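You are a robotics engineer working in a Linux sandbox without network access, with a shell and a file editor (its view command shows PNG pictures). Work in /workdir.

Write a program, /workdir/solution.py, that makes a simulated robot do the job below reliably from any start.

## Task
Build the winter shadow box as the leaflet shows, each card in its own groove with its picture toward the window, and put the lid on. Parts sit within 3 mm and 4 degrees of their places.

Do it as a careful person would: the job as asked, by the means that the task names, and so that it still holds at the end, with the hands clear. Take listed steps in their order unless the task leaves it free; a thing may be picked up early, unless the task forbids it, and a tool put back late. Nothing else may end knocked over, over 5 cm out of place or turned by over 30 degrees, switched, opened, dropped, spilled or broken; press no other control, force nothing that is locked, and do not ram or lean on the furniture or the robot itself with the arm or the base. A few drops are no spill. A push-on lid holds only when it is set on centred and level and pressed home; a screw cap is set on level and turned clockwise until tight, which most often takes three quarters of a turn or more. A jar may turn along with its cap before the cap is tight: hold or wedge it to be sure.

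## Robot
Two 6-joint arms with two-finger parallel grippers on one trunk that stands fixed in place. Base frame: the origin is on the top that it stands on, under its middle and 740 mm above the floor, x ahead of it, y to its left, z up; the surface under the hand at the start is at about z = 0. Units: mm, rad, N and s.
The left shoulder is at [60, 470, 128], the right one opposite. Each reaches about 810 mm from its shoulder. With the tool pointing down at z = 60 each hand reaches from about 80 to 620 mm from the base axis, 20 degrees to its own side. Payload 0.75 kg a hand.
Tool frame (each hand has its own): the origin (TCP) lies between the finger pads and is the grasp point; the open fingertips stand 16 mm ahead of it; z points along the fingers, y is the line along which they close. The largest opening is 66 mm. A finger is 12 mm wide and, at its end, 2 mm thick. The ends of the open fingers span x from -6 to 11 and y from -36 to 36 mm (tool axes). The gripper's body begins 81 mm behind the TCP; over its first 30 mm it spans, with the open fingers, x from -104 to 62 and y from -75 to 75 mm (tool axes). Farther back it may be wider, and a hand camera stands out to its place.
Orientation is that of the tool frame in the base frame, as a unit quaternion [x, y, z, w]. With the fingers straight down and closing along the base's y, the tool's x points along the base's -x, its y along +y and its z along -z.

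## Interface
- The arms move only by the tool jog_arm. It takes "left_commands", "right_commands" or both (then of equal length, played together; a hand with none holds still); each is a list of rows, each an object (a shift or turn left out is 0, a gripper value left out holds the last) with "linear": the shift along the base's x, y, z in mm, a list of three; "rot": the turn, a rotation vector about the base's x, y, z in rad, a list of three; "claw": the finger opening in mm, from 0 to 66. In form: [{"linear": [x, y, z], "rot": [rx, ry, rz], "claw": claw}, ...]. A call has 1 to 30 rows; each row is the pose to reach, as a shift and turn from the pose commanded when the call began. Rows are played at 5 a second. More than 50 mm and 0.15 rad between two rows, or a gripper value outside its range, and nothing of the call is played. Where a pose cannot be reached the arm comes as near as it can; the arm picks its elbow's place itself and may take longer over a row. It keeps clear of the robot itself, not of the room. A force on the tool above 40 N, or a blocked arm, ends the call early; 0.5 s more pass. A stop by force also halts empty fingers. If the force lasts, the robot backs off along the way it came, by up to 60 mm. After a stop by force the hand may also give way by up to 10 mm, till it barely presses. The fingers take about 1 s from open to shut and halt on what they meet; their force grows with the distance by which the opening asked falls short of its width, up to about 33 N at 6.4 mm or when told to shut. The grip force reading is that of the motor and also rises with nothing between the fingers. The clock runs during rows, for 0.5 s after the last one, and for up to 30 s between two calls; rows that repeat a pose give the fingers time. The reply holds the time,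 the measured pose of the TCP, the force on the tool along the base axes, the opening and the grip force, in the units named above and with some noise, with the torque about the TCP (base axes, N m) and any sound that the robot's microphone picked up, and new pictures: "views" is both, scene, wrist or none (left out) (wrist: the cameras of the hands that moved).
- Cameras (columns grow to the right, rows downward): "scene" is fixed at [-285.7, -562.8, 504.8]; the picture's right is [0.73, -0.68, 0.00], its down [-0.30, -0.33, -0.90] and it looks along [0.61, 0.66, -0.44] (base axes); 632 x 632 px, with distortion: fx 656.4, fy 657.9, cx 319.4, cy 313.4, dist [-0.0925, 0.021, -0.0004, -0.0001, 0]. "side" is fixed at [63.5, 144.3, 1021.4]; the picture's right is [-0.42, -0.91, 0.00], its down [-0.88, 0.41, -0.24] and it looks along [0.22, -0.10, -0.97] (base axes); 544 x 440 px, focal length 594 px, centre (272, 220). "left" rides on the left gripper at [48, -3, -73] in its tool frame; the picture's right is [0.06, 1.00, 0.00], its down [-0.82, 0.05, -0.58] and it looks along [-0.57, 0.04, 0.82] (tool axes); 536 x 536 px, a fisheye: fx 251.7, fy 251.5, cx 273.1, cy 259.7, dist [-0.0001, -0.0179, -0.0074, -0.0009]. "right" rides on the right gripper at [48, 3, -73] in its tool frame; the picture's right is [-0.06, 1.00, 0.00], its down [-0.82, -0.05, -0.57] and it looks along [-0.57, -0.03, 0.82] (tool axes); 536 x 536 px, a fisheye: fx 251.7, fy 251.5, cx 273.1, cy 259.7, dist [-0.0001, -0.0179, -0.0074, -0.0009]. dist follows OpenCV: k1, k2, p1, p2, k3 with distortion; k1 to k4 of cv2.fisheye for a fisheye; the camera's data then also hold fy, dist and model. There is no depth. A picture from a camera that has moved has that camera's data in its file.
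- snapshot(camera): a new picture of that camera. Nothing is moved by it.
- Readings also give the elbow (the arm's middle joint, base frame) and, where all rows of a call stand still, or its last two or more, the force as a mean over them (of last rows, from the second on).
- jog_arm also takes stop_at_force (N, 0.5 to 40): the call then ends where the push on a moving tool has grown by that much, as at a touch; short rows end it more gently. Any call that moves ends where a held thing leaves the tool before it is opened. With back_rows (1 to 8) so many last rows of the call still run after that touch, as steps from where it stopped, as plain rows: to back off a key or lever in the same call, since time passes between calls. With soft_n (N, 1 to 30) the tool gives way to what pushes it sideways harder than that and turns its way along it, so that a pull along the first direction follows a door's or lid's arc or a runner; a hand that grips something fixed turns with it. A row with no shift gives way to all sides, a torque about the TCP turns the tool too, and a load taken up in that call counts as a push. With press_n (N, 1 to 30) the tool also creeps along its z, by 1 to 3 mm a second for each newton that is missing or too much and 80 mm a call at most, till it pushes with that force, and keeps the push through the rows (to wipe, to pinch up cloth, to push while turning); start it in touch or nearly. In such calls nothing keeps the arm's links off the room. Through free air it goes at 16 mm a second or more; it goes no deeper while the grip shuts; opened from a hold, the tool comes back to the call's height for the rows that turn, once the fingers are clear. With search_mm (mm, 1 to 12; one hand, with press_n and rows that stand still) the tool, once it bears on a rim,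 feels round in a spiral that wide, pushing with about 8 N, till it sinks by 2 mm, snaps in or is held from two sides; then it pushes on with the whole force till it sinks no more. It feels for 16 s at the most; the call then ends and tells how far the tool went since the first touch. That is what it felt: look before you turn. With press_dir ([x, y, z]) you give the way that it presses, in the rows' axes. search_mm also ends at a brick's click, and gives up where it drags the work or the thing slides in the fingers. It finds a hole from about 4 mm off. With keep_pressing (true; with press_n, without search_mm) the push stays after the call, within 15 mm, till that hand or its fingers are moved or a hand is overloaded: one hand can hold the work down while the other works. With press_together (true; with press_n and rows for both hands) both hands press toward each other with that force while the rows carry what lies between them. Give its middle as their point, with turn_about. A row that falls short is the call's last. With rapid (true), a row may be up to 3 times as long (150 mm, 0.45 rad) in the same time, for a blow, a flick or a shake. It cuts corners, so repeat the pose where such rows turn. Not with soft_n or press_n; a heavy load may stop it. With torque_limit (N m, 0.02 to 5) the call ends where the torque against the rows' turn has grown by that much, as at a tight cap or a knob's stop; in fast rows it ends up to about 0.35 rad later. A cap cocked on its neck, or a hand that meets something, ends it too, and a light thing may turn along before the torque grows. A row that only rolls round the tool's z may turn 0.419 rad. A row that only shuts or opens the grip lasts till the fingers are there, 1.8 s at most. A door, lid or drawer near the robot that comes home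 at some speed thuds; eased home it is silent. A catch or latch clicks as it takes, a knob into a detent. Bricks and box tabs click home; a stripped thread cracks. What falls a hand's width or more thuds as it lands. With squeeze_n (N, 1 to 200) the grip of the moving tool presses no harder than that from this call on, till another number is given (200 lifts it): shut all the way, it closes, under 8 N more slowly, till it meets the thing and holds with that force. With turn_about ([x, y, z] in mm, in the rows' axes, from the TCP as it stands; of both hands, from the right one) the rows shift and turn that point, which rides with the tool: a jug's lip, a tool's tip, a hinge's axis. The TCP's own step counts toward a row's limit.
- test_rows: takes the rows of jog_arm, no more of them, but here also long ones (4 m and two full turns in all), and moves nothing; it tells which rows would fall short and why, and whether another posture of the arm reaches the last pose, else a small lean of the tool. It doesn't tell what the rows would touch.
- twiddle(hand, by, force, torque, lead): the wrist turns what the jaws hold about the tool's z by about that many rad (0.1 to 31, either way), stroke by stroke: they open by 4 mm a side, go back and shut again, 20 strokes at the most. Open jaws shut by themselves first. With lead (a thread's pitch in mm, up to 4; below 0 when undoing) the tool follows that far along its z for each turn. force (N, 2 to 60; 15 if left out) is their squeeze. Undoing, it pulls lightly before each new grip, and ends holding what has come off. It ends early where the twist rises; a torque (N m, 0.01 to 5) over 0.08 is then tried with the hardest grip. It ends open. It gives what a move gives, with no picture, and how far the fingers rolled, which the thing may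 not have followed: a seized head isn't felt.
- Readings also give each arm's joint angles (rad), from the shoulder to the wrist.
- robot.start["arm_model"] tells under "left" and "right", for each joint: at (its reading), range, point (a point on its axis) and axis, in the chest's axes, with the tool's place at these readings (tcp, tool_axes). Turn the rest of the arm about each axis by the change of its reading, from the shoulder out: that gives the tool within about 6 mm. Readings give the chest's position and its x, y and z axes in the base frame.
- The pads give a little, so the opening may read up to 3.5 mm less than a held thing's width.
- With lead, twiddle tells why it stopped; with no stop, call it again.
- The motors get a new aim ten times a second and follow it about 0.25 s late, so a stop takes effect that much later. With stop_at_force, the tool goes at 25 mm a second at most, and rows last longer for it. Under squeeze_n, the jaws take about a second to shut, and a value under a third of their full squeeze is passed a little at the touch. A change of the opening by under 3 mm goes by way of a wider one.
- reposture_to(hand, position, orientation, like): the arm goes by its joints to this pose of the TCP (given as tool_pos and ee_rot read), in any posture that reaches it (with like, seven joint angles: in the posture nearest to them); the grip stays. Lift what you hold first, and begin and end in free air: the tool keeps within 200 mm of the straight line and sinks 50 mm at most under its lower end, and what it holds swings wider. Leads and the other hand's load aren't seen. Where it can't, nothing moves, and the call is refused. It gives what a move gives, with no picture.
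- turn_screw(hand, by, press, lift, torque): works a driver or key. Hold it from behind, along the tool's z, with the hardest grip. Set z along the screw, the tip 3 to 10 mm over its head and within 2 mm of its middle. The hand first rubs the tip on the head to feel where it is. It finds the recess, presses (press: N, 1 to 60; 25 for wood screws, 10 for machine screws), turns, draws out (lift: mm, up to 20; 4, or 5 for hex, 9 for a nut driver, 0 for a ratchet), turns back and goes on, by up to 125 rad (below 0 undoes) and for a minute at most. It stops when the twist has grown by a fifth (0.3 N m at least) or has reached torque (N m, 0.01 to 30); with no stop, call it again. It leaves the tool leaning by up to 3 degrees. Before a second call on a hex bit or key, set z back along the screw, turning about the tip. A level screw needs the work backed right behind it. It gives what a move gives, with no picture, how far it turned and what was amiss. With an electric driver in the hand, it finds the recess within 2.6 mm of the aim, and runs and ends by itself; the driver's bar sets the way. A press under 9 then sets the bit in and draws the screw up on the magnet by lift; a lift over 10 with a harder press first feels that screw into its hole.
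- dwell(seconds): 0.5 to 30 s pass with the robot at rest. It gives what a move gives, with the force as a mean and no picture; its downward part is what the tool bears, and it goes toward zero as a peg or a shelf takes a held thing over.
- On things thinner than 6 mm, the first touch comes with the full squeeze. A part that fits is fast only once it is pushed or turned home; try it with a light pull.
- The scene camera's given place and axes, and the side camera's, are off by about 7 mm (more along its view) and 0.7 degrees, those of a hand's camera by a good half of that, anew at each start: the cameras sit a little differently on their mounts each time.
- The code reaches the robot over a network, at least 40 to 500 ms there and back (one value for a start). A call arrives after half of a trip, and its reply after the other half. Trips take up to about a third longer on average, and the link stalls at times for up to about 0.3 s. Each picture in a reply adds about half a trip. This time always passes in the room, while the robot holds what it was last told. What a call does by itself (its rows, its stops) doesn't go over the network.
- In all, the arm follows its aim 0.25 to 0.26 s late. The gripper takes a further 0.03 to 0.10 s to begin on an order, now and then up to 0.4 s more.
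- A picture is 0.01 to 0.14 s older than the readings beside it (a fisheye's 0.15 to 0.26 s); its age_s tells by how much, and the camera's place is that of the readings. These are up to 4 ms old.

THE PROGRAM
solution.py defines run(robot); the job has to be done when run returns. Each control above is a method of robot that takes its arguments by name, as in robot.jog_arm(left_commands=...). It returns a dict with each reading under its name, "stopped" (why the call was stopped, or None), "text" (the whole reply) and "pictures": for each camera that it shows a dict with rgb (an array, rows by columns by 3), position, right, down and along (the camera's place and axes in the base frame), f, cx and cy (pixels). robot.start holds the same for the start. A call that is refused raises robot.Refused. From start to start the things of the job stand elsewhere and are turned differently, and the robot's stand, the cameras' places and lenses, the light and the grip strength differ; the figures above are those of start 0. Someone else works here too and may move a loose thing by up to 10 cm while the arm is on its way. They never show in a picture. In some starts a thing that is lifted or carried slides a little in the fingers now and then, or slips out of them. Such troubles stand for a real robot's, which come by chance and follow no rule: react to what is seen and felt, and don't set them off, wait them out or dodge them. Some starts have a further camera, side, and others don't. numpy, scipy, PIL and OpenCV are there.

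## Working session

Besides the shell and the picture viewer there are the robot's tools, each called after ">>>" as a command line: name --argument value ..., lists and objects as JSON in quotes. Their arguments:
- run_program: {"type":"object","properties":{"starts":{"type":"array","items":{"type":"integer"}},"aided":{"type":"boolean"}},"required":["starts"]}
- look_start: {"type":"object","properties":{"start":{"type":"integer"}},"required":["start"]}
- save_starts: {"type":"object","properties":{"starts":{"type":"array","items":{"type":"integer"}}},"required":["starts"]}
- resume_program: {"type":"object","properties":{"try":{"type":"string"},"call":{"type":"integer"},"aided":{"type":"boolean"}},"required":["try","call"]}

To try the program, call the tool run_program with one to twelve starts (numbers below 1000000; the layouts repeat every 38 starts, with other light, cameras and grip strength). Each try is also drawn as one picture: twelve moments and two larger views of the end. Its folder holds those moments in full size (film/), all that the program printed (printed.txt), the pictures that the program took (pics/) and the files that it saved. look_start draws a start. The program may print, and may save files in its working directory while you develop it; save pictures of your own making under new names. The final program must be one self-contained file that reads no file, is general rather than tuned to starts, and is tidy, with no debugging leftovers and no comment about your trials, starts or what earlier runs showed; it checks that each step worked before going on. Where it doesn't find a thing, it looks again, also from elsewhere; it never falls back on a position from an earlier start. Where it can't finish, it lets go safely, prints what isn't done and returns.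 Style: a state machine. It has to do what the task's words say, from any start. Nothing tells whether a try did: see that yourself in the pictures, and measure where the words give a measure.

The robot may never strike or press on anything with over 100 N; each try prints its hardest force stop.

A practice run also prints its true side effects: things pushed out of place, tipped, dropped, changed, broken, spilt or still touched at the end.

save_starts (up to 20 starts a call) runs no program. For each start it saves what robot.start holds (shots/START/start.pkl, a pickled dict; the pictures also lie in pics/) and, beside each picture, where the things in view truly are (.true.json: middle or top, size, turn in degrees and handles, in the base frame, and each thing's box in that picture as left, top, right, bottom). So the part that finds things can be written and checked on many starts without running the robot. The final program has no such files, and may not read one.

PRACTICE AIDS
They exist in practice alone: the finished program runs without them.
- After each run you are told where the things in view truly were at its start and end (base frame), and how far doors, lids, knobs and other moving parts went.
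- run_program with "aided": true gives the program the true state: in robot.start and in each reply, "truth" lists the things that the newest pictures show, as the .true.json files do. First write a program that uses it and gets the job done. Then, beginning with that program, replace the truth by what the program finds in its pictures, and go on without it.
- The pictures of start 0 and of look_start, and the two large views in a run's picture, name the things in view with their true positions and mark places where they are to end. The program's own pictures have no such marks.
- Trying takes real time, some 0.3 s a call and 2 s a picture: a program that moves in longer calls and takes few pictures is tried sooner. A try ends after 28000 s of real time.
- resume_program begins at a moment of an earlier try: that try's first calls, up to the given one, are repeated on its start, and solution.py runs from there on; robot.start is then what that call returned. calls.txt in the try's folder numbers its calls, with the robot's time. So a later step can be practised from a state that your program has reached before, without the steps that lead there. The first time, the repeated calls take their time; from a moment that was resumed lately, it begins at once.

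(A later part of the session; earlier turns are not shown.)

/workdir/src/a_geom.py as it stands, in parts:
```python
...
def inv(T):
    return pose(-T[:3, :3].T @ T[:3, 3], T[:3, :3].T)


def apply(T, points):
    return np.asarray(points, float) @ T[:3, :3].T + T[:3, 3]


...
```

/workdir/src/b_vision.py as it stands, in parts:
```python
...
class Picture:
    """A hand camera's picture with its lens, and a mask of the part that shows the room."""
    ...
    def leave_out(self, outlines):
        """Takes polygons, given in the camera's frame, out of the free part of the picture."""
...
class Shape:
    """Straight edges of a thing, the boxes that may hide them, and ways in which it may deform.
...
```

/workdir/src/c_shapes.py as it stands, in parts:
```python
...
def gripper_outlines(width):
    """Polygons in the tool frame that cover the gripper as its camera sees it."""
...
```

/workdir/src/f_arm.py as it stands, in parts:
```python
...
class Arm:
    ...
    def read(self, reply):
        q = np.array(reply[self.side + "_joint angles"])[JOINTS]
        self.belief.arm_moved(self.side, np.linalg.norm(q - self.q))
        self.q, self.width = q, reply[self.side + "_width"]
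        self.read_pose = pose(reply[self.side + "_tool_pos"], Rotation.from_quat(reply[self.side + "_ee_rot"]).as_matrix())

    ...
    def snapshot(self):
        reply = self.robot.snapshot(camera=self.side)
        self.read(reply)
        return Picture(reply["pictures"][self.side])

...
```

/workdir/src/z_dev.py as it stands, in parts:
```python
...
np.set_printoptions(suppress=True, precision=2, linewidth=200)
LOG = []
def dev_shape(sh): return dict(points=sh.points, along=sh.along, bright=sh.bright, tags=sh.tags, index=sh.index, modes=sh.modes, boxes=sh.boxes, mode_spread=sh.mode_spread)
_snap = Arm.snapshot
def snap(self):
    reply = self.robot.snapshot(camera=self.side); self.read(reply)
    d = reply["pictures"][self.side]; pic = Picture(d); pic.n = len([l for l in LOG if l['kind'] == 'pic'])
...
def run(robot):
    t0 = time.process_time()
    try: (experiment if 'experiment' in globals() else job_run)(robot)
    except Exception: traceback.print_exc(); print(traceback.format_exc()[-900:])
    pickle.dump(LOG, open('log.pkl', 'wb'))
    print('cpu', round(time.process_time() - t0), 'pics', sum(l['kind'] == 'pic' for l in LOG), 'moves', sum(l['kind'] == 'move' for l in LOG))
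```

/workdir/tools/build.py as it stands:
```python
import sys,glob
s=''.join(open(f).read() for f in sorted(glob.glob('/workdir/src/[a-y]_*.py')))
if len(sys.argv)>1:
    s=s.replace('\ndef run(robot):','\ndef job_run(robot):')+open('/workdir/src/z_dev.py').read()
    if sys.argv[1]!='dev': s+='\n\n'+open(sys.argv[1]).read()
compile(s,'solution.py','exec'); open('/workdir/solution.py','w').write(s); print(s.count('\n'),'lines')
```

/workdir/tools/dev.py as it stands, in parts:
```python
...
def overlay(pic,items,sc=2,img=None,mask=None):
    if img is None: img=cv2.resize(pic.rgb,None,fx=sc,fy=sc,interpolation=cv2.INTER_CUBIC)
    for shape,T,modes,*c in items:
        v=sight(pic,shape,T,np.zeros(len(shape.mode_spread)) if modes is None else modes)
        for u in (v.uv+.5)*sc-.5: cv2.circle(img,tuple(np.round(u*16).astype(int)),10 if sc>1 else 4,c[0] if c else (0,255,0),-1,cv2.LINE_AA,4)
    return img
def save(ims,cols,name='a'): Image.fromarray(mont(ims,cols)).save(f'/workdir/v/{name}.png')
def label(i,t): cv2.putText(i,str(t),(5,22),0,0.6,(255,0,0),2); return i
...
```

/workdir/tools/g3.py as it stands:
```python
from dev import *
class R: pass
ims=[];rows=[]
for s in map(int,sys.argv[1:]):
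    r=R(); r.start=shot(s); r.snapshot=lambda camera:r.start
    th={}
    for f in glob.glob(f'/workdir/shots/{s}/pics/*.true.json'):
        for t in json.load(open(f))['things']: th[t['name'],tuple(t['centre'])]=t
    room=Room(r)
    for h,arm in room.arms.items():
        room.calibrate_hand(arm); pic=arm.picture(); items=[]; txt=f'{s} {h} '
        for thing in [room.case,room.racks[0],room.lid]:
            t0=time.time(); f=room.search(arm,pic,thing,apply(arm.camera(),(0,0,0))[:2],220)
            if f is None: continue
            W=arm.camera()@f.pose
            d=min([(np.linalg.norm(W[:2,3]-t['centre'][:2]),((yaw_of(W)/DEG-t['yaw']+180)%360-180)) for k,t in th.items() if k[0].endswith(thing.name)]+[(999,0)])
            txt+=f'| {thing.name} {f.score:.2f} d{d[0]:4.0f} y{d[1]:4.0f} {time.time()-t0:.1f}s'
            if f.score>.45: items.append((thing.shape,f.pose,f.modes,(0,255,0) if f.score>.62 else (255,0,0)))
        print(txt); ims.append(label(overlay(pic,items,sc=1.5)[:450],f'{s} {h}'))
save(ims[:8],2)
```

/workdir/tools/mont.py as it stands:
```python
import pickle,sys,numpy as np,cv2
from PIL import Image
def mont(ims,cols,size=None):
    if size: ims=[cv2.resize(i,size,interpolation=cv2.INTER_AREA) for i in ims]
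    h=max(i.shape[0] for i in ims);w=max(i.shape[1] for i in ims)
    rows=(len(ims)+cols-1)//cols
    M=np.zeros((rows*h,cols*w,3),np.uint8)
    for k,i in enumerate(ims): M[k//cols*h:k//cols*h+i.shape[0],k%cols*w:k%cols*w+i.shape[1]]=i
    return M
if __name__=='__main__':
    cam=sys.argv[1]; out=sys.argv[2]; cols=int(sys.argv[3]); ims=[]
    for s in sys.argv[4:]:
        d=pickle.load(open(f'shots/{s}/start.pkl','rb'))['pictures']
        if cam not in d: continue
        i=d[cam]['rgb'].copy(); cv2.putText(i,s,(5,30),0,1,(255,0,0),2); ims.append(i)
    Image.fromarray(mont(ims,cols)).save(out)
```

>>> run_program --starts '[1,3,24]' --aided true

```text
start 1: the program ran to its end; ended at 1 s after 1 calls; force stops 0; side effects: none; picture: runs/007_start1/film.png
truly, at the start (base frame, mm): shadow box case middle [293.0, 112.0, 67.0], turned 172.0 degrees; foil card middle [232.0, 294.0, 61.0], turned -80.0 degrees; sky card middle [210.0, -74.0, 61.0], turned -96.0 degrees; mountain card middle [113.0, 273.0, 61.0], turned -80.0 degrees; forest card middle [289.0, -82.0, 61.0], turned -96.0 degrees; village card middle [192.0, 287.0, 61.0], turned -80.0 degrees; snowman card middle [170.0, -70.0, 61.0], turned -96.0 degrees; tree card middle [250.0, -78.0, 61.0], turned -96.0 degrees; arch card middle [153.0, 280.0, 61.0], turned -80.0 degrees; shadow box lid middle [338.0, -264.0, 17.0], turned 90.0 degrees; slotted rack middle [228.0, -76.0, 10.0], turned -96.0 degrees; leaflet middle [565.0, 126.0, 131.0], turned -86.0 degrees; slotted rack middle [174.0, 284.0, 10.0], turned -80.0 degrees; lock bar middle [337.0, -374.0, 10.0], turned -90.0 degrees; letter u block middle [222.0, -381.0, 12.0], turned -93.0 degrees; letter e block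 middle [376.0, -442.0, 12.0], turned -87.0 degrees
truly, at the end (base frame, mm): shadow box case middle [293.0, 112.0, 67.0], turned 172.0 degrees; foil card middle [232.0, 294.0, 61.0], turned -80.0 degrees; sky card middle [210.0, -74.0, 61.0], turned -96.0 degrees; mountain card middle [113.0, 273.0, 61.0], turned -80.0 degrees; forest card middle [289.0, -82.0, 61.0], turned -96.0 degrees; village card middle [192.0, 287.0, 61.0], turned -80.0 degrees; snowman card middle [170.0, -70.0, 61.0], turned -96.0 degrees; tree card middle [250.0, -78.0, 61.0], turned -96.0 degrees; arch card middle [153.0, 280.0, 61.0], turned -80.0 degrees; shadow box lid middle [338.0, -264.0, 17.0], turned 90.0 degrees; slotted rack middle [228.0, -76.0, 10.0], turned -96.0 degrees; leaflet middle [565.0, 126.0, 131.0], turned -86.0 degrees; slotted rack middle [174.0, 284.0, 10.0], turned -80.0 degrees; lock bar middle [337.0, -374.0, 10.0], turned -90.0 degrees; letter u block middle [222.0, -381.0, 12.0], turned -93.0 degrees; letter e block middle [376.0, -442.0, 12.0], turned -87.0 degrees
Traceback (most recent call last):
  File "solution.py", line 1026, in run
    try: (experiment if 'experiment' in globals() else job_run)(robot)
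         ~~~~~~~~~~~~~~~~~~~~~~~~~~~~~~~~~~~~~~~~~~~~~~~~~~~~~~^^^^^^^
  File "solution.py", line 1034, in experiment
    for a in (L, R): print(room.calibrate_hand(a))
                           ~~~~~~~~~~~~~~~~~~~^^^
  File "solution.py", line 892, in calibrate_hand
    fit = best_fit(arm.snapshot(), finger_shape(arm.width), inv(arm.mount), np.zeros(0),
                   ~~~~~~~~~~~~^^
  File "solution.py", line 999, in snap
    reply = self.robot.snapshot(camera=self.side); self.read(reply)
                                                   ~~~~~~~~~^^^^^^^
  File "solution.py", line 676, in read
    q = np.array(reply[self.side + "_joint angles"])[JOINTS]
                 ~~~~~^^^^^^^^^^^^^^^^^^^^^^^^^^^^^
KeyError: 'left_joint angles'
Traceback (most recent call last):
  File "solution.py", line 1026, in run
    try: (experiment if 'experiment' in globals() else job_run)(robot)
         ~~~~~~~~~~~~~~~~~~~~~~~~~~~~~~~~~~~~~~~~~~~~~~~~~~~~~~^^^^^^^
  File "solution.py", line 1034, in experiment
    for a in (L, R): print(room.calibrate_hand(a))
                           ~~~~~~~~~~~~~~~~~~~^^^
  File "solution.py", line 892, in calibrate_hand
    fit = best_fit(arm.snapshot(), finger_shape(arm.width), inv(arm.mount), np.zeros(0),
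                   ~~~~~~~~~~~~^^
  File "solution.py", line 999, in snap
    reply = self.robot.snapshot(camera=self.side); self.read(reply)
                                                   ~~~~~~~~~^^^^^^^
  File "solution.py", line 676, in read
    q = np.array(reply[self.side + "_joint angles"])[JOINTS]
                 ~~~~~^^^^^^^^^^^^^^^^^^^^^^^^^^^^^
KeyError: 'left_joint angles'

cpu 0 pics 0 moves 0

start 3: the program ran to its end; ended at 0 s after 1 calls; force stops 0; side effects: none; picture: runs/007_start3/film.png
truly, at the start (base frame, mm): shadow box case middle [399.0, 145.0, 67.0], turned 21.0 degrees; foil card middle [294.0, 331.0, 61.0], turned -105.0 degrees; sky card middle [272.0, -26.0, 61.0], turned -90.0 degrees; mountain card middle [178.0, 362.0, 61.0], turned -105.0 degrees; forest card middle [352.0, -26.0, 61.0], turned -90.0 degrees; village card middle [255.0, 341.0, 61.0], turned -105.0 degrees; snowman card middle [232.0, -27.0, 61.0], turned -90.0 degrees; tree card middle [312.0, -26.0, 61.0], turned -90.0 degrees; arch card middle [216.0, 351.0, 61.0], turned -105.0 degrees; shadow box lid middle [335.0, -210.0, 17.0], turned -105.0 degrees; slotted rack middle [291.0, -26.0, 10.0], turned -90.0 degrees; slotted rack middle [237.0, 346.0, 10.0], turned -105.0 degrees; letter u block middle [272.0, -331.0, 12.0], turned -93.0 degrees; leaflet middle [626.0, 70.0, 131.0], turned -90.0 degrees; lock bar middle [387.0, -324.0, 10.0], turned -90.0 degrees; letter r block middle [272.0, -393.0, 12.0], turned -97.0 degrees
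truly, at the end (base frame, mm): shadow box case middle [399.0, 145.0, 67.0], turned 21.0 degrees; foil card middle [294.0, 331.0, 61.0], turned -105.0 degrees; sky card middle [272.0, -26.0, 61.0], turned -90.0 degrees; mountain card middle [178.0, 362.0, 61.0], turned -105.0 degrees; forest card middle [352.0, -26.0, 61.0], turned -90.0 degrees; village card middle [255.0, 341.0, 61.0], turned -105.0 degrees; snowman card middle [232.0, -27.0, 61.0], turned -90.0 degrees; tree card middle [312.0, -26.0, 61.0], turned -90.0 degrees; arch card middle [216.0, 351.0, 61.0], turned -105.0 degrees; shadow box lid middle [335.0, -210.0, 17.0], turned -105.0 degrees; slotted rack middle [291.0, -26.0, 10.0], turned -90.0 degrees; slotted rack middle [237.0, 346.0, 10.0], turned -105.0 degrees; letter u block middle [272.0, -331.0, 12.0], turned -93.0 degrees; leaflet middle [626.0, 70.0, 131.0], turned -90.0 degrees; lock bar middle [387.0, -324.0, 10.0], turned -90.0 degrees; letter r block middle [272.0, -393.0, 12.0], turned -97.0 degrees
Traceback (most recent call last):
  File "solution.py", line 1026, in run
    try: (experiment if 'experiment' in globals() else job_run)(robot)
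         ~~~~~~~~~~~~~~~~~~~~~~~~~~~~~~~~~~~~~~~~~~~~~~~~~~~~~~^^^^^^^
  File "solution.py", line 1034, in experiment
    for a in (L, R): print(room.calibrate_hand(a))
                           ~~~~~~~~~~~~~~~~~~~^^^
  File "solution.py", line 892, in calibrate_hand
    fit = best_fit(arm.snapshot(), finger_shape(arm.width), inv(arm.mount), np.zeros(0),
                   ~~~~~~~~~~~~^^
  File "solution.py", line 999, in snap
    reply = self.robot.snapshot(camera=self.side); self.read(reply)
                                                   ~~~~~~~~~^^^^^^^
  File "solution.py", line 676, in read
    q = np.array(reply[self.side + "_joint angles"])[JOINTS]
                 ~~~~~^^^^^^^^^^^^^^^^^^^^^^^^^^^^^
KeyError: 'left_joint angles'
Traceback (most recent call last):
  File "solution.py", line 1026, in run
    try: (experiment if 'experiment' in globals() else job_run)(robot)
         ~~~~~~~~~~~~~~~~~~~~~~~~~~~~~~~~~~~~~~~~~~~~~~~~~~~~~~^^^^^^^
  File "solution.py", line 1034, in experiment
    for a in (L, R): print(room.calibrate_hand(a))
                           ~~~~~~~~~~~~~~~~~~~^^^
  File "solution.py", line 892, in calibrate_hand
    fit = best_fit(arm.snapshot(), finger_shape(arm.width), inv(arm.mount), np.zeros(0),
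                   ~~~~~~~~~~~~^^
  File "solution.py", line 999, in snap
    reply = self.robot.snapshot(camera=self.side); self.read(reply)
                                                   ~~~~~~~~~^^^^^^^
  File "solution.py", line 676, in read
    q = np.array(reply[self.side + "_joint angles"])[JOINTS]
                 ~~~~~^^^^^^^^^^^^^^^^^^^^^^^^^^^^^
KeyError: 'left_joint angles'

cpu 0 pics 0 moves 0

start 24: the program ran to its end; ended at 0 s after 1 calls; force stops 0; side effects: none; picture: runs/007_start24/film.png
truly, at the start (base frame, mm): shadow box case middle [87.0, 138.0, 65.0], turned 173.0 degrees; foil card middle [380.0, 173.0, 61.0], turned -60.0 degrees; sky card middle [352.0, -73.0, 61.0], turned -72.0 degrees; mountain card middle [276.0, 113.0, 61.0], turned -60.0 degrees; forest card middle [428.0, -48.0, 61.0], turned -72.0 degrees; village card middle [346.0, 153.0, 61.0], turned -60.0 degrees; snowman card middle [314.0, -85.0, 61.0], turned -72.0 degrees; tree card middle [390.0, -61.0, 61.0], turned -72.0 degrees; arch card middle [311.0, 133.0, 61.0], turned -60.0 degrees; shadow box lid middle [370.0, -250.0, 17.0], turned 2.0 degrees; slotted rack middle [370.0, -67.0, 10.0], turned -72.0 degrees; slotted rack middle [330.0, 144.0, 10.0], turned -60.0 degrees; leaflet middle [576.0, 95.0, 131.0], turned -90.0 degrees; lock bar middle [337.0, -374.0, 10.0], turned -90.0 degrees; letter u block middle [222.0, -381.0, 12.0], turned -93.0 degrees; letter e block middle [376.0, -442.0, 12.0], turned -87.0 degrees
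truly, at the end (base frame, mm): shadow box case middle [87.0, 138.0, 65.0], turned 173.0 degrees; foil card middle [380.0, 173.0, 61.0], turned -60.0 degrees; sky card middle [352.0, -73.0, 61.0], turned -72.0 degrees; mountain card middle [276.0, 113.0, 61.0], turned -60.0 degrees; forest card middle [428.0, -48.0, 61.0], turned -72.0 degrees; village card middle [346.0, 153.0, 61.0], turned -60.0 degrees; snowman card middle [314.0, -85.0, 61.0], turned -72.0 degrees; tree card middle [390.0, -61.0, 61.0], turned -72.0 degrees; arch card middle [311.0, 133.0, 61.0], turned -60.0 degrees; shadow box lid middle [370.0, -250.0, 17.0], turned 2.0 degrees; slotted rack middle [370.0, -67.0, 10.0], turned -72.0 degrees; slotted rack middle [330.0, 144.0, 10.0], turned -60.0 degrees; leaflet middle [576.0, 95.0, 131.0], turned -90.0 degrees; lock bar middle [337.0, -374.0, 10.0], turned -90.0 degrees; letter u block middle [222.0, -381.0, 12.0], turned -93.0 degrees; letter e block middle [376.0, -442.0, 12.0], turned -87.0 degrees
Traceback (most recent call last):
  File "solution.py", line 1026, in run
    try: (experiment if 'experiment' in globals() else job_run)(robot)
         ~~~~~~~~~~~~~~~~~~~~~~~~~~~~~~~~~~~~~~~~~~~~~~~~~~~~~~^^^^^^^
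  File "solution.py", line 1034, in experiment
    for a in (L, R): print(room.calibrate_hand(a))
                           ~~~~~~~~~~~~~~~~~~~^^^
  File "solution.py", line 892, in calibrate_hand
    fit = best_fit(arm.snapshot(), finger_shape(arm.width), inv(arm.mount), np.zeros(0),
                   ~~~~~~~~~~~~^^
  File "solution.py", line 999, in snap
    reply = self.robot.snapshot(camera=self.side); self.read(reply)
                                                   ~~~~~~~~~^^^^^^^
  File "solution.py", line 676, in read
    q = np.array(reply[self.side + "_joint angles"])[JOINTS]
                 ~~~~~^^^^^^^^^^^^^^^^^^^^^^^^^^^^^
KeyError: 'left_joint angles'
Traceback (most recent call last):
  File "solution.py", line 1026, in run
    try: (experiment if 'experiment' in globals() else job_run)(robot)
         ~~~~~~~~~~~~~~~~~~~~~~~~~~~~~~~~~~~~~~~~~~~~~~~~~~~~~~^^^^^^^
  File "solution.py", line 1034, in experiment
    for a in (L, R): print(room.calibrate_hand(a))
                           ~~~~~~~~~~~~~~~~~~~^^^
  File "solution.py", line 892, in calibrate_hand
    fit = best_fit(arm.snapshot(), finger_shape(arm.width), inv(arm.mount), np.zeros(0),
                   ~~~~~~~~~~~~^^
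  File "solution.py", line 999, in snap
    reply = self.robot.snapshot(camera=self.side); self.read(reply)
                                                   ~~~~~~~~~^^^^^^^
  File "solution.py", line 676, in read
    q = np.array(reply[self.side + "_joint angles"])[JOINTS]
                 ~~~~~^^^^^^^^^^^^^^^^^^^^^^^^^^^^^
KeyError: 'left_joint angles'

cpu 0 pics 0 moves 0
```

```bash
cd /workdir; python3 - <<'EOF'
s=open('src/f_arm.py').read()
s=s.replace('''        reply = self.robot.snapshot(camera=self.side)
        self.read(reply)
''','''        reply = self.robot.jog_arm(**{self.side + "_commands": [{"linear": [0, 0, 0]}]}, views="wrist")
        self.read(reply)
''')
open('src/f_arm.py','w').write(s)
s=open('src/z_dev.py').read()
s=s.replace('reply = self.robot.snapshot(camera=self.side);','reply = self.robot.jog_arm(**{self.side + "_commands": [{"linear": [0, 0, 0]}]}, views="wrist");')
s=s.replace("LOG = []\n","LOG = []\nshout = print\nTRACE = open('trace.txt', 'w')\ndef print(*a): shout(*a, file=TRACE, flush=True)\n")
s=s.replace("except Exception: traceback.print_exc(); print(traceback.format_exc()[-900:])","except Exception: print(traceback.format_exc()); shout(traceback.format_exc()[-160:])")
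s=s.replace("    print('cpu'","    shout('cpu'")
open('src/z_dev.py','w').write(s)
EOF
sed -i 's/r.snapshot=lambda camera:r.start/r.jog_arm=lambda **k:r.start/' tools/g3.py; python3 tools/build.py exp/survey.py
```

```text
1055 lines
```

>>> run_program --starts '[1,3,24]' --aided true

```text
start 1: the program ran to its end; ended at 119 s after 47 calls; force stops 0; side effects: none; picture: runs/008_start1/film.png
truly, at the start (base frame, mm): shadow box case middle [293.0, 112.0, 67.0], turned 172.0 degrees; foil card middle [232.0, 294.0, 61.0], turned -80.0 degrees; sky card middle [210.0, -74.0, 61.0], turned -96.0 degrees; mountain card middle [113.0, 273.0, 61.0], turned -80.0 degrees; forest card middle [289.0, -82.0, 61.0], turned -96.0 degrees; village card middle [192.0, 287.0, 61.0], turned -80.0 degrees; snowman card middle [170.0, -70.0, 61.0], turned -96.0 degrees; tree card middle [250.0, -78.0, 61.0], turned -96.0 degrees; arch card middle [153.0, 280.0, 61.0], turned -80.0 degrees; shadow box lid middle [338.0, -264.0, 17.0], turned 90.0 degrees; slotted rack middle [228.0, -76.0, 10.0], turned -96.0 degrees; leaflet middle [565.0, 126.0, 131.0], turned -86.0 degrees; slotted rack middle [174.0, 284.0, 10.0], turned -80.0 degrees; lock bar middle [337.0, -374.0, 10.0], turned -90.0 degrees; letter u block middle [222.0, -381.0, 12.0], turned -93.0 degrees; letter e block middle [376.0, -442.0, 12.0], turned -87.0 degrees
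truly, at the end (base frame, mm): shadow box case middle [293.0, 112.0, 67.0], turned 172.0 degrees; foil card middle [232.0, 294.0, 61.0], turned -80.0 degrees; sky card middle [210.0, -74.0, 61.0], turned -96.0 degrees; mountain card middle [113.0, 273.0, 61.0], turned -80.0 degrees; forest card middle [289.0, -82.0, 61.0], turned -96.0 degrees; village card middle [192.0, 287.0, 61.0], turned -80.0 degrees; snowman card middle [170.0, -70.0, 61.0], turned -96.0 degrees; tree card middle [250.0, -78.0, 61.0], turned -96.0 degrees; arch card middle [153.0, 280.0, 61.0], turned -80.0 degrees; shadow box lid middle [338.0, -264.0, 17.0], turned 90.0 degrees; slotted rack middle [228.0, -76.0, 10.0], turned -96.0 degrees; leaflet middle [565.0, 126.0, 131.0], turned -86.0 degrees; slotted rack middle [174.0, 284.0, 10.0], turned -80.0 degrees; letter u block middle [222.0, -381.0, 12.0], turned -93.0 degrees; lock bar middle [337.0, -374.0, 10.0], turned -90.0 degrees
cpu 12 pics 23 moves 23

start 3: the program ran to its end; ended at 95 s after 45 calls; force stops 0; side effects: none; picture: runs/008_start3/film.png
truly, at the start (base frame, mm): shadow box case middle [399.0, 145.0, 67.0], turned 21.0 degrees; foil card middle [294.0, 331.0, 61.0], turned -105.0 degrees; sky card middle [272.0, -26.0, 61.0], turned -90.0 degrees; mountain card middle [178.0, 362.0, 61.0], turned -105.0 degrees; forest card middle [352.0, -26.0, 61.0], turned -90.0 degrees; village card middle [255.0, 341.0, 61.0], turned -105.0 degrees; snowman card middle [232.0, -27.0, 61.0], turned -90.0 degrees; tree card middle [312.0, -26.0, 61.0], turned -90.0 degrees; arch card middle [216.0, 351.0, 61.0], turned -105.0 degrees; shadow box lid middle [335.0, -210.0, 17.0], turned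 -105.0 degrees; slotted rack middle [291.0, -26.0, 10.0], turned -90.0 degrees; slotted rack middle [237.0, 346.0, 10.0], turned -105.0 degrees; letter u block middle [272.0, -331.0, 12.0], turned -93.0 degrees; leaflet middle [626.0, 70.0, 131.0], turned -90.0 degrees; lock bar middle [387.0, -324.0, 10.0], turned -90.0 degrees; letter r block middle [272.0, -393.0, 12.0], turned -97.0 degrees
truly, at the end (base frame, mm): shadow box case middle [399.0, 145.0, 67.0], turned 21.0 degrees; foil card middle [294.0, 331.0, 61.0], turned -105.0 degrees; sky card middle [272.0, -26.0, 61.0], turned -90.0 degrees; mountain card middle [178.0, 362.0, 61.0], turned -105.0 degrees; forest card middle [352.0, -26.0, 61.0], turned -90.0 degrees; village card middle [255.0, 341.0, 61.0], turned -105.0 degrees; snowman card middle [232.0, -27.0, 61.0], turned -90.0 degrees; tree card middle [312.0, -26.0, 61.0], turned -90.0 degrees; arch card middle [216.0, 351.0, 61.0], turned -105.0 degrees; shadow box lid middle [335.0, -210.0, 17.0], turned -105.0 degrees; slotted rack middle [291.0, -26.0, 10.0], turned -90.0 degrees; slotted rack middle [237.0, 346.0, 10.0], turned -105.0 degrees; leaflet middle [626.0, 70.0, 131.0], turned -90.0 degrees; letter u block middle [272.0, -331.0, 12.0], turned -93.0 degrees; lock bar middle [387.0, -324.0, 10.0], turned -90.0 degrees; letter r block middle [272.0, -393.0, 12.0], turned -97.0 degrees
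cpu 10 pics 22 moves 22

start 24: the program ran to its end; ended at 108 s after 46 calls; force stops 0; side effects: none; picture: runs/008_start24/film.png
truly, at the start (base frame, mm): shadow box case middle [87.0, 138.0, 65.0], turned 173.0 degrees; foil card middle [380.0, 173.0, 61.0], turned -60.0 degrees; sky card middle [352.0, -73.0, 61.0], turned -72.0 degrees; mountain card middle [276.0, 113.0, 61.0], turned -60.0 degrees; forest card middle [428.0, -48.0, 61.0], turned -72.0 degrees; village card middle [346.0, 153.0, 61.0], turned -60.0 degrees; snowman card middle [314.0, -85.0, 61.0], turned -72.0 degrees; tree card middle [390.0, -61.0, 61.0], turned -72.0 degrees; arch card middle [311.0, 133.0, 61.0], turned -60.0 degrees; shadow box lid middle [370.0, -250.0, 17.0], turned 2.0 degrees; slotted rack middle [370.0, -67.0, 10.0], turned -72.0 degrees; slotted rack middle [330.0, 144.0, 10.0], turned -60.0 degrees; leaflet middle [576.0, 95.0, 131.0], turned -90.0 degrees; lock bar middle [337.0, -374.0, 10.0], turned -90.0 degrees; letter u block middle [222.0, -381.0, 12.0], turned -93.0 degrees; letter e block middle [376.0, -442.0, 12.0], turned -87.0 degrees
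truly, at the end (base frame, mm): shadow box case middle [87.0, 138.0, 65.0], turned 173.0 degrees; foil card middle [380.0, 173.0, 61.0], turned -60.0 degrees; sky card middle [352.0, -73.0, 61.0], turned -72.0 degrees; mountain card middle [276.0, 113.0, 61.0], turned -60.0 degrees; forest card middle [428.0, -48.0, 61.0], turned -72.0 degrees; village card middle [346.0, 153.0, 61.0], turned -60.0 degrees; snowman card middle [314.0, -85.0, 61.0], turned -72.0 degrees; tree card middle [390.0, -61.0, 61.0], turned -72.0 degrees; arch card middle [311.0, 133.0, 61.0], turned -60.0 degrees; shadow box lid middle [370.0, -250.0, 17.0], turned 2.0 degrees; slotted rack middle [370.0, -67.0, 10.0], turned -72.0 degrees; slotted rack middle [330.0, 144.0, 10.0], turned -60.0 degrees; leaflet middle [576.0, 95.0, 131.0], turned -90.0 degrees; lock bar middle [337.0, -374.0, 10.0], turned -90.0 degrees; letter u block middle [222.0, -381.0, 12.0], turned -93.0 degrees; letter e block middle [376.0, -442.0, 12.0], turned -87.0 degrees
cpu 10 pics 23 moves 23
```

```bash
cd /workdir; for d in runs/008*; do echo $d; cat $d/trace.txt; done
```

```text
runs/008_start1
True
True
  pic2 l case 0.69 miss [ 2.73  1.95  3.07 -0.83  1.16  0.01] sur 0 at [294.1 112.9  -0.4] -9.0 
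  pic3 l case 0.81 miss [ 1.88  0.61 -0.18  0.33  0.16  0.11] sur 2 at [297.3 113.3  -0.4] -7.9 
  pic5 l rack 0.67 miss [-0.04  0.05  1.06 -0.02 -0.02 -0.  ] sur 0 at [175.9 285.9  -0.3] -80.1 [-0.5 -2.2 -1.6 -1.7]
  pic6 l rack 0.73 miss [ 0.31 -1.31  0.76  0.47  0.34 -0.03] sur 1 at [175.2 286.2  -0.3] -80.0 [-1.1  0.6 -1.2 -1.4]
  pic8 l rack 0.68 miss [ 0.52 -1.14  0.62  0.57  0.26 -0.  ] sur 1 at [233.8 -73.4  -0.4] 84.1 [-1.2  0.3 -2.  -4.4]
  pic9 l rack 0.76 miss [ 0.5  -1.03  0.25  0.52 -0.45 -0.02] sur 1 at [233.9 -73.1  -0.2] 84.2 [-1.3 -1.7 -1.2 -1.7]
  pic13 l case 0.76 miss [-0.61  0.97  0.   -0.4   0.08  0.02] sur 2 at [298.  115.   -0.7] -7.5 
  pic14 l case 0.72 miss [-0.46  0.4  -0.17  0.53 -0.   -0.06] sur 3 at [296.9 115.   -0.8] -7.8 
  pic15 l rack 0.70 miss [ 1.16  0.24 -0.1   0.65  0.11 -0.02] sur 2 at [175.7 286.4  -0.6] -80.0 [-1.8 -2.  -1.8 -1.8]
  pic16 l rack 0.67 miss [-2.69 -0.77 -2.62 -0.4  -0.34 -0.36] sur 3 at [232.8 -73.   -0.3] -96.0 [2.1 1.4 2.1 1.6]
  pic17 r lid 0.85 miss [-1.57 -1.09 -4.01  1.83 -2.64  0.04] sur 2 at [ 334.2 -268.7   -0.5] 90.3 
  pic18 r lid 0.85 miss [ 0.64 -1.4  -0.08  0.62 -0.33 -0.47] sur 1 at [ 339.3 -269.1   -0.5] 90.2 
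0.6710088238571597
  pic22 r rack 0.67 miss [ 7.94  2.82  4.16 -0.62  0.14  0.02] sur 5 at [232.7 -73.2   0.1] -96.0 [4.5 0.9 1.2 0.7]
('left', 'joints') [  3.71  -2.16   5.86 -31.9  -15.69  22.18]
('left', 'hand') [ 1.01 -0.44  1.32 -0.01 -0.09 -0.03]
('left', 'sway') [ 0. -0. -0.  0.  0.  0.]
('right', 'joints') [ 15.8   23.1  -18.62 -61.31   5.94  10.41]
('right', 'hand') [-0.69 -0.01 -0.24  0.13  0.09  0.01]
('right', 'sway') [-0.12  0.02  0.16  0.01 -0.01  0.01]
[ 38.63  -2.03  15.07 -22.25 -19.91  27.06] [ 2.  14.   4.   2.5  2.   3. ]
runs/008_start24
True
True
  pic2 l case 0.74 miss [ 4.19  1.73  4.22 -0.73  1.78  0.01] sur 1 at [ 92.4 139.   -0.5] -6.0 
  pic3 l case 0.75 miss [ 1.25  1.31  3.2  -0.51 -0.15 -0.06] sur 3 at [ 87.  141.9  -0.6] -7.2 
  pic4 l rack 0.63 miss [-0.25  0.71  3.2  -0.35 -0.13 -0.  ] sur 2 at [329.7 146.6   0.3] 119.9 [ 1.3  1.  -0.6 -1.9]
  pic5 l rack 0.65 miss [-1.12  0.11  0.64 -0.02 -0.39  0.15] sur 2 at [330.6 145.4   0.5] 119.9 [ 0.9  0.8 -1.1  0.1]
  pic8 l rack 0.66 miss [ 0.9   2.26  0.76 -1.13  0.45  0.  ] sur 2 at [371.8 -64.7  -0.2] -72.0 [3.4 2.2 1.6 2.2]
  pic9 l rack 0.67 miss [ 1.8   2.62  1.6  -0.37 -0.87 -0.17] sur 4 at [373.2 -65.4   0. ] -72.2 [ 3.4  0.7  0.1 -0.2]
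  pic13 l case 0.65 miss [-0.67  0.23 -1.    0.06 -0.18  0.14] sur 1 at [ 88.7 139.2  -1.6] -7.4 
  pic14 l case 0.74 miss [ 0.43  0.28  0.37  0.03 -0.16 -0.09] sur 1 at [ 88.2 138.9  -1.5] -7.5 
  pic15 l rack 0.63 miss [ 0.23  0.39 -1.52  0.02  0.36  0.19] sur 1 at [331.2 144.1  -0.4] -60.2 [-1.4 -1.5 -1.7 -2.7]
  pic16 l rack 0.61 miss [-0.06  0.71 -1.14 -0.35  0.2  -0.26] sur 2 at [371.2 -67.2  -0. ] -72.3 [3.3 2.1 2.9 3.2]
  pic17 r lid 0.80 miss [ 1.07 -1.4  -6.36  2.35  1.79 -0.04] sur 1 at [ 369.4 -242.    -0.6] 4.5 
  pic18 r lid 0.83 miss [ 0.83 -6.36  0.86  0.82 -0.3  -0.49] sur 3 at [ 367.6 -256.4   -0.5] 2.2 
0.6039161977177763
  pic22 r rack 0.60 miss [ 5.62 -4.03  4.75  0.33  0.5   0.39] sur 6 at [370.6 -67.6   0.4] -72.4 [ 2.6  2.7  0.4 -1.2]
('left', 'joints') [  9.15   9.65  -6.22 -20.18  -7.17 -18.06]
('left', 'hand') [ 0.35  1.02  0.28 -0.13 -0.28  0.02]
('left', 'sway') [-0.01 -0.   -0.01 -0.   -0.   -0.  ]
('right', 'joints') [  9.28  16.25 -14.35 -61.74  22.75  49.25]
('right', 'hand') [ 0.25 -0.62 -0.53 -0.01 -0.11  0.07]
('right', 'sway') [ 0.06 -0.09  0.2  -0.03 -0.02  0.01]
[ 28.79  -2.36  14.41 -21.39 -12.2   26.68] [ 2.  14.   4.   2.5  2.   3. ]
runs/008_start3
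True
True
  pic2 l case 0.75 miss [-4.59  0.71  5.31 -0.3  -1.95 -0.01] sur 1 at [391.6 127.1  -0.5] 15.9 
  pic3 l case 0.84 miss [ 7.6   8.89 -0.89  0.16 -0.06 -0.17] sur 4 at [395.  141.2  -0.4] 20.6 
  pic4 l rack 0.64 miss [ 0.22 -1.43 -0.81  0.71  0.11 -0.  ] sur 1 at [286.1 -27.1  -0.7] 89.4 [-0.6  0.2 -2.  -4.3]
  pic5 l rack 0.74 miss [-3.49 -2.02  0.91  0.21 -0.48 -0.03] sur 6 at [283.3 -32.6  -0.3] 89.5 [-1.2 -1.4 -1.4 -4.2]
  pic7 l rack 0.67 miss [-1.2   0.53  1.6  -0.26 -0.6  -0.  ] sur 1 at [232.7 342.2  -0.2] 74.1 [ 1.9 -2.7  0.   1.5]
  pic8 l rack 0.70 miss [-0.93  2.32 -0.01 -0.52 -0.02 -0.04] sur 2 at [229.9 342.6   0.1] 74.0 [ 1.4  1.2 -0.6  1.1]
  pic12 l case 0.85 miss [ 0.43  2.14  0.25 -0.43 -0.52 -0.14] sur 3 at [390.4 139.2  -0.7] 20.7 
  pic13 l case 0.76 miss [ 1.11  0.86  0.01  0.39 -0.06 -0.11] sur 4 at [390.2 138.9  -0.8] 20.7 
  pic14 l rack 0.68 miss [ 1.09  2.25 -0.82 -0.71 -0.33  0.09] sur 2 at [280.5 -30.4  -0.7] -90.3 [1.5 1.  2.1 1.7]
  pic15 l rack 0.69 miss [ 0.66  0.4  -0.82  0.17 -0.03  0.07] sur 1 at [228.4 343.3   0.1] -105.7 [-1.7 -1.9 -1.9 -0.9]
  pic16 r lid 0.84 miss [ 2.03  0.65  2.95 -1.09  3.4   0.03] sur 2 at [ 341.4 -204.8   -0.4] 74.7 
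  pic17 r lid 0.82 miss [ 0.58 -1.06 -2.1  -0.17 -0.03 -0.02] sur 3 at [ 339.7 -208.2   -0.4] 75.7 
0.5724794582194033
  pic21 r rack 0.57 miss [-7.06 17.46  2.03 -0.2   0.31  1.54] sur 16 at [285.6 -25.2  -0.2] -88.8 [0.7 0.7 0.3 0.8]
('left', 'joints') [-5.52 -8.29 15.04 40.82 14.29 85.49]
('left', 'hand') [ 1.   -0.79  0.56 -0.35 -0.18 -0.12]
('left', 'sway') [ 0.   -0.01 -0.01  0.    0.    0.  ]
('right', 'joints') [ 13.23 -15.32  18.8   40.9  -28.88  -0.18]
('right', 'hand') [ 1.39 -1.68  0.06  0.24 -0.33 -0.  ]
('right', 'sway') [ 0.19 -0.19  0.27  0.    0.02  0.04]
[ 19.96  -6.31  -1.91 -19.17  -5.17  18.33] [ 2.  14.   4.   2.5  2.   3. ]
```

```bash
cd /workdir; cat >> tools/dev.py <<'EOF'
class Log:
    def __init__(s,d):
        s.L=pickle.load(open(glob.glob(f'/workdir/runs/{d}/log.pkl')[0],'rb')); s.pics={l['n']:l for l in s.L if l['kind']=='pic'}
    def pic(s,n,mask=True):
        l=s.pics[n]; p=Picture(dict(l['data'],rgb=cv2.imdecode(l['png'],1)))
        if mask: p.leave_out([apply(inv(l['mount']),c) for c in gripper_outlines(l['width'])])
        return p
    def fits(s,n): return [l for l in s.L if l['kind']=='fit' and l['n']==n]
def mkshape(d):
    sh=Shape.__new__(Shape); sh.__dict__.update(d); return sh
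EOF
cat > tools/lv.py <<'EOF'
"""lv.py cols scale crop run:n,n,n ...   (crop x0,y0,x1,y1 or -; n- = no overlay)"""
from dev import *
cols,sc=int(sys.argv[1]),float(sys.argv[2]); crop=[0,0,536,536] if sys.argv[3]=='-' else list(map(int,sys.argv[3].split(',')))
ims=[]
for a in sys.argv[4:]:
    d,ns=a.split(':'); g=Log(d)
    for n in ns.split(','):
        raw=n.endswith('-'); n=int(n.rstrip('-')); p=g.pic(n); F=[] if raw else g.fits(n)
        im=overlay(p,[(mkshape(f['shape']),f['fit'][0],f['fit'][1],(0,255,0) if i%2==0 else (255,0,255)) for i,f in enumerate(F)],sc=sc)
        c=[int(v*sc) for v in crop]
        ims.append(label(np.ascontiguousarray(im[c[1]:c[3],c[0]:c[2]]),f'{d[4:]} {n} '+' '.join('%.2f'%f['fit'][2] for f in F)))
save(ims,cols)
EOF
cd tools; python3 lv.py 3 1.6 70,0,470,320 008_start1:13-,14-,15- 008_start24:13-,14-,16 008_start3:12,21,15
```

```text
(no output)
```

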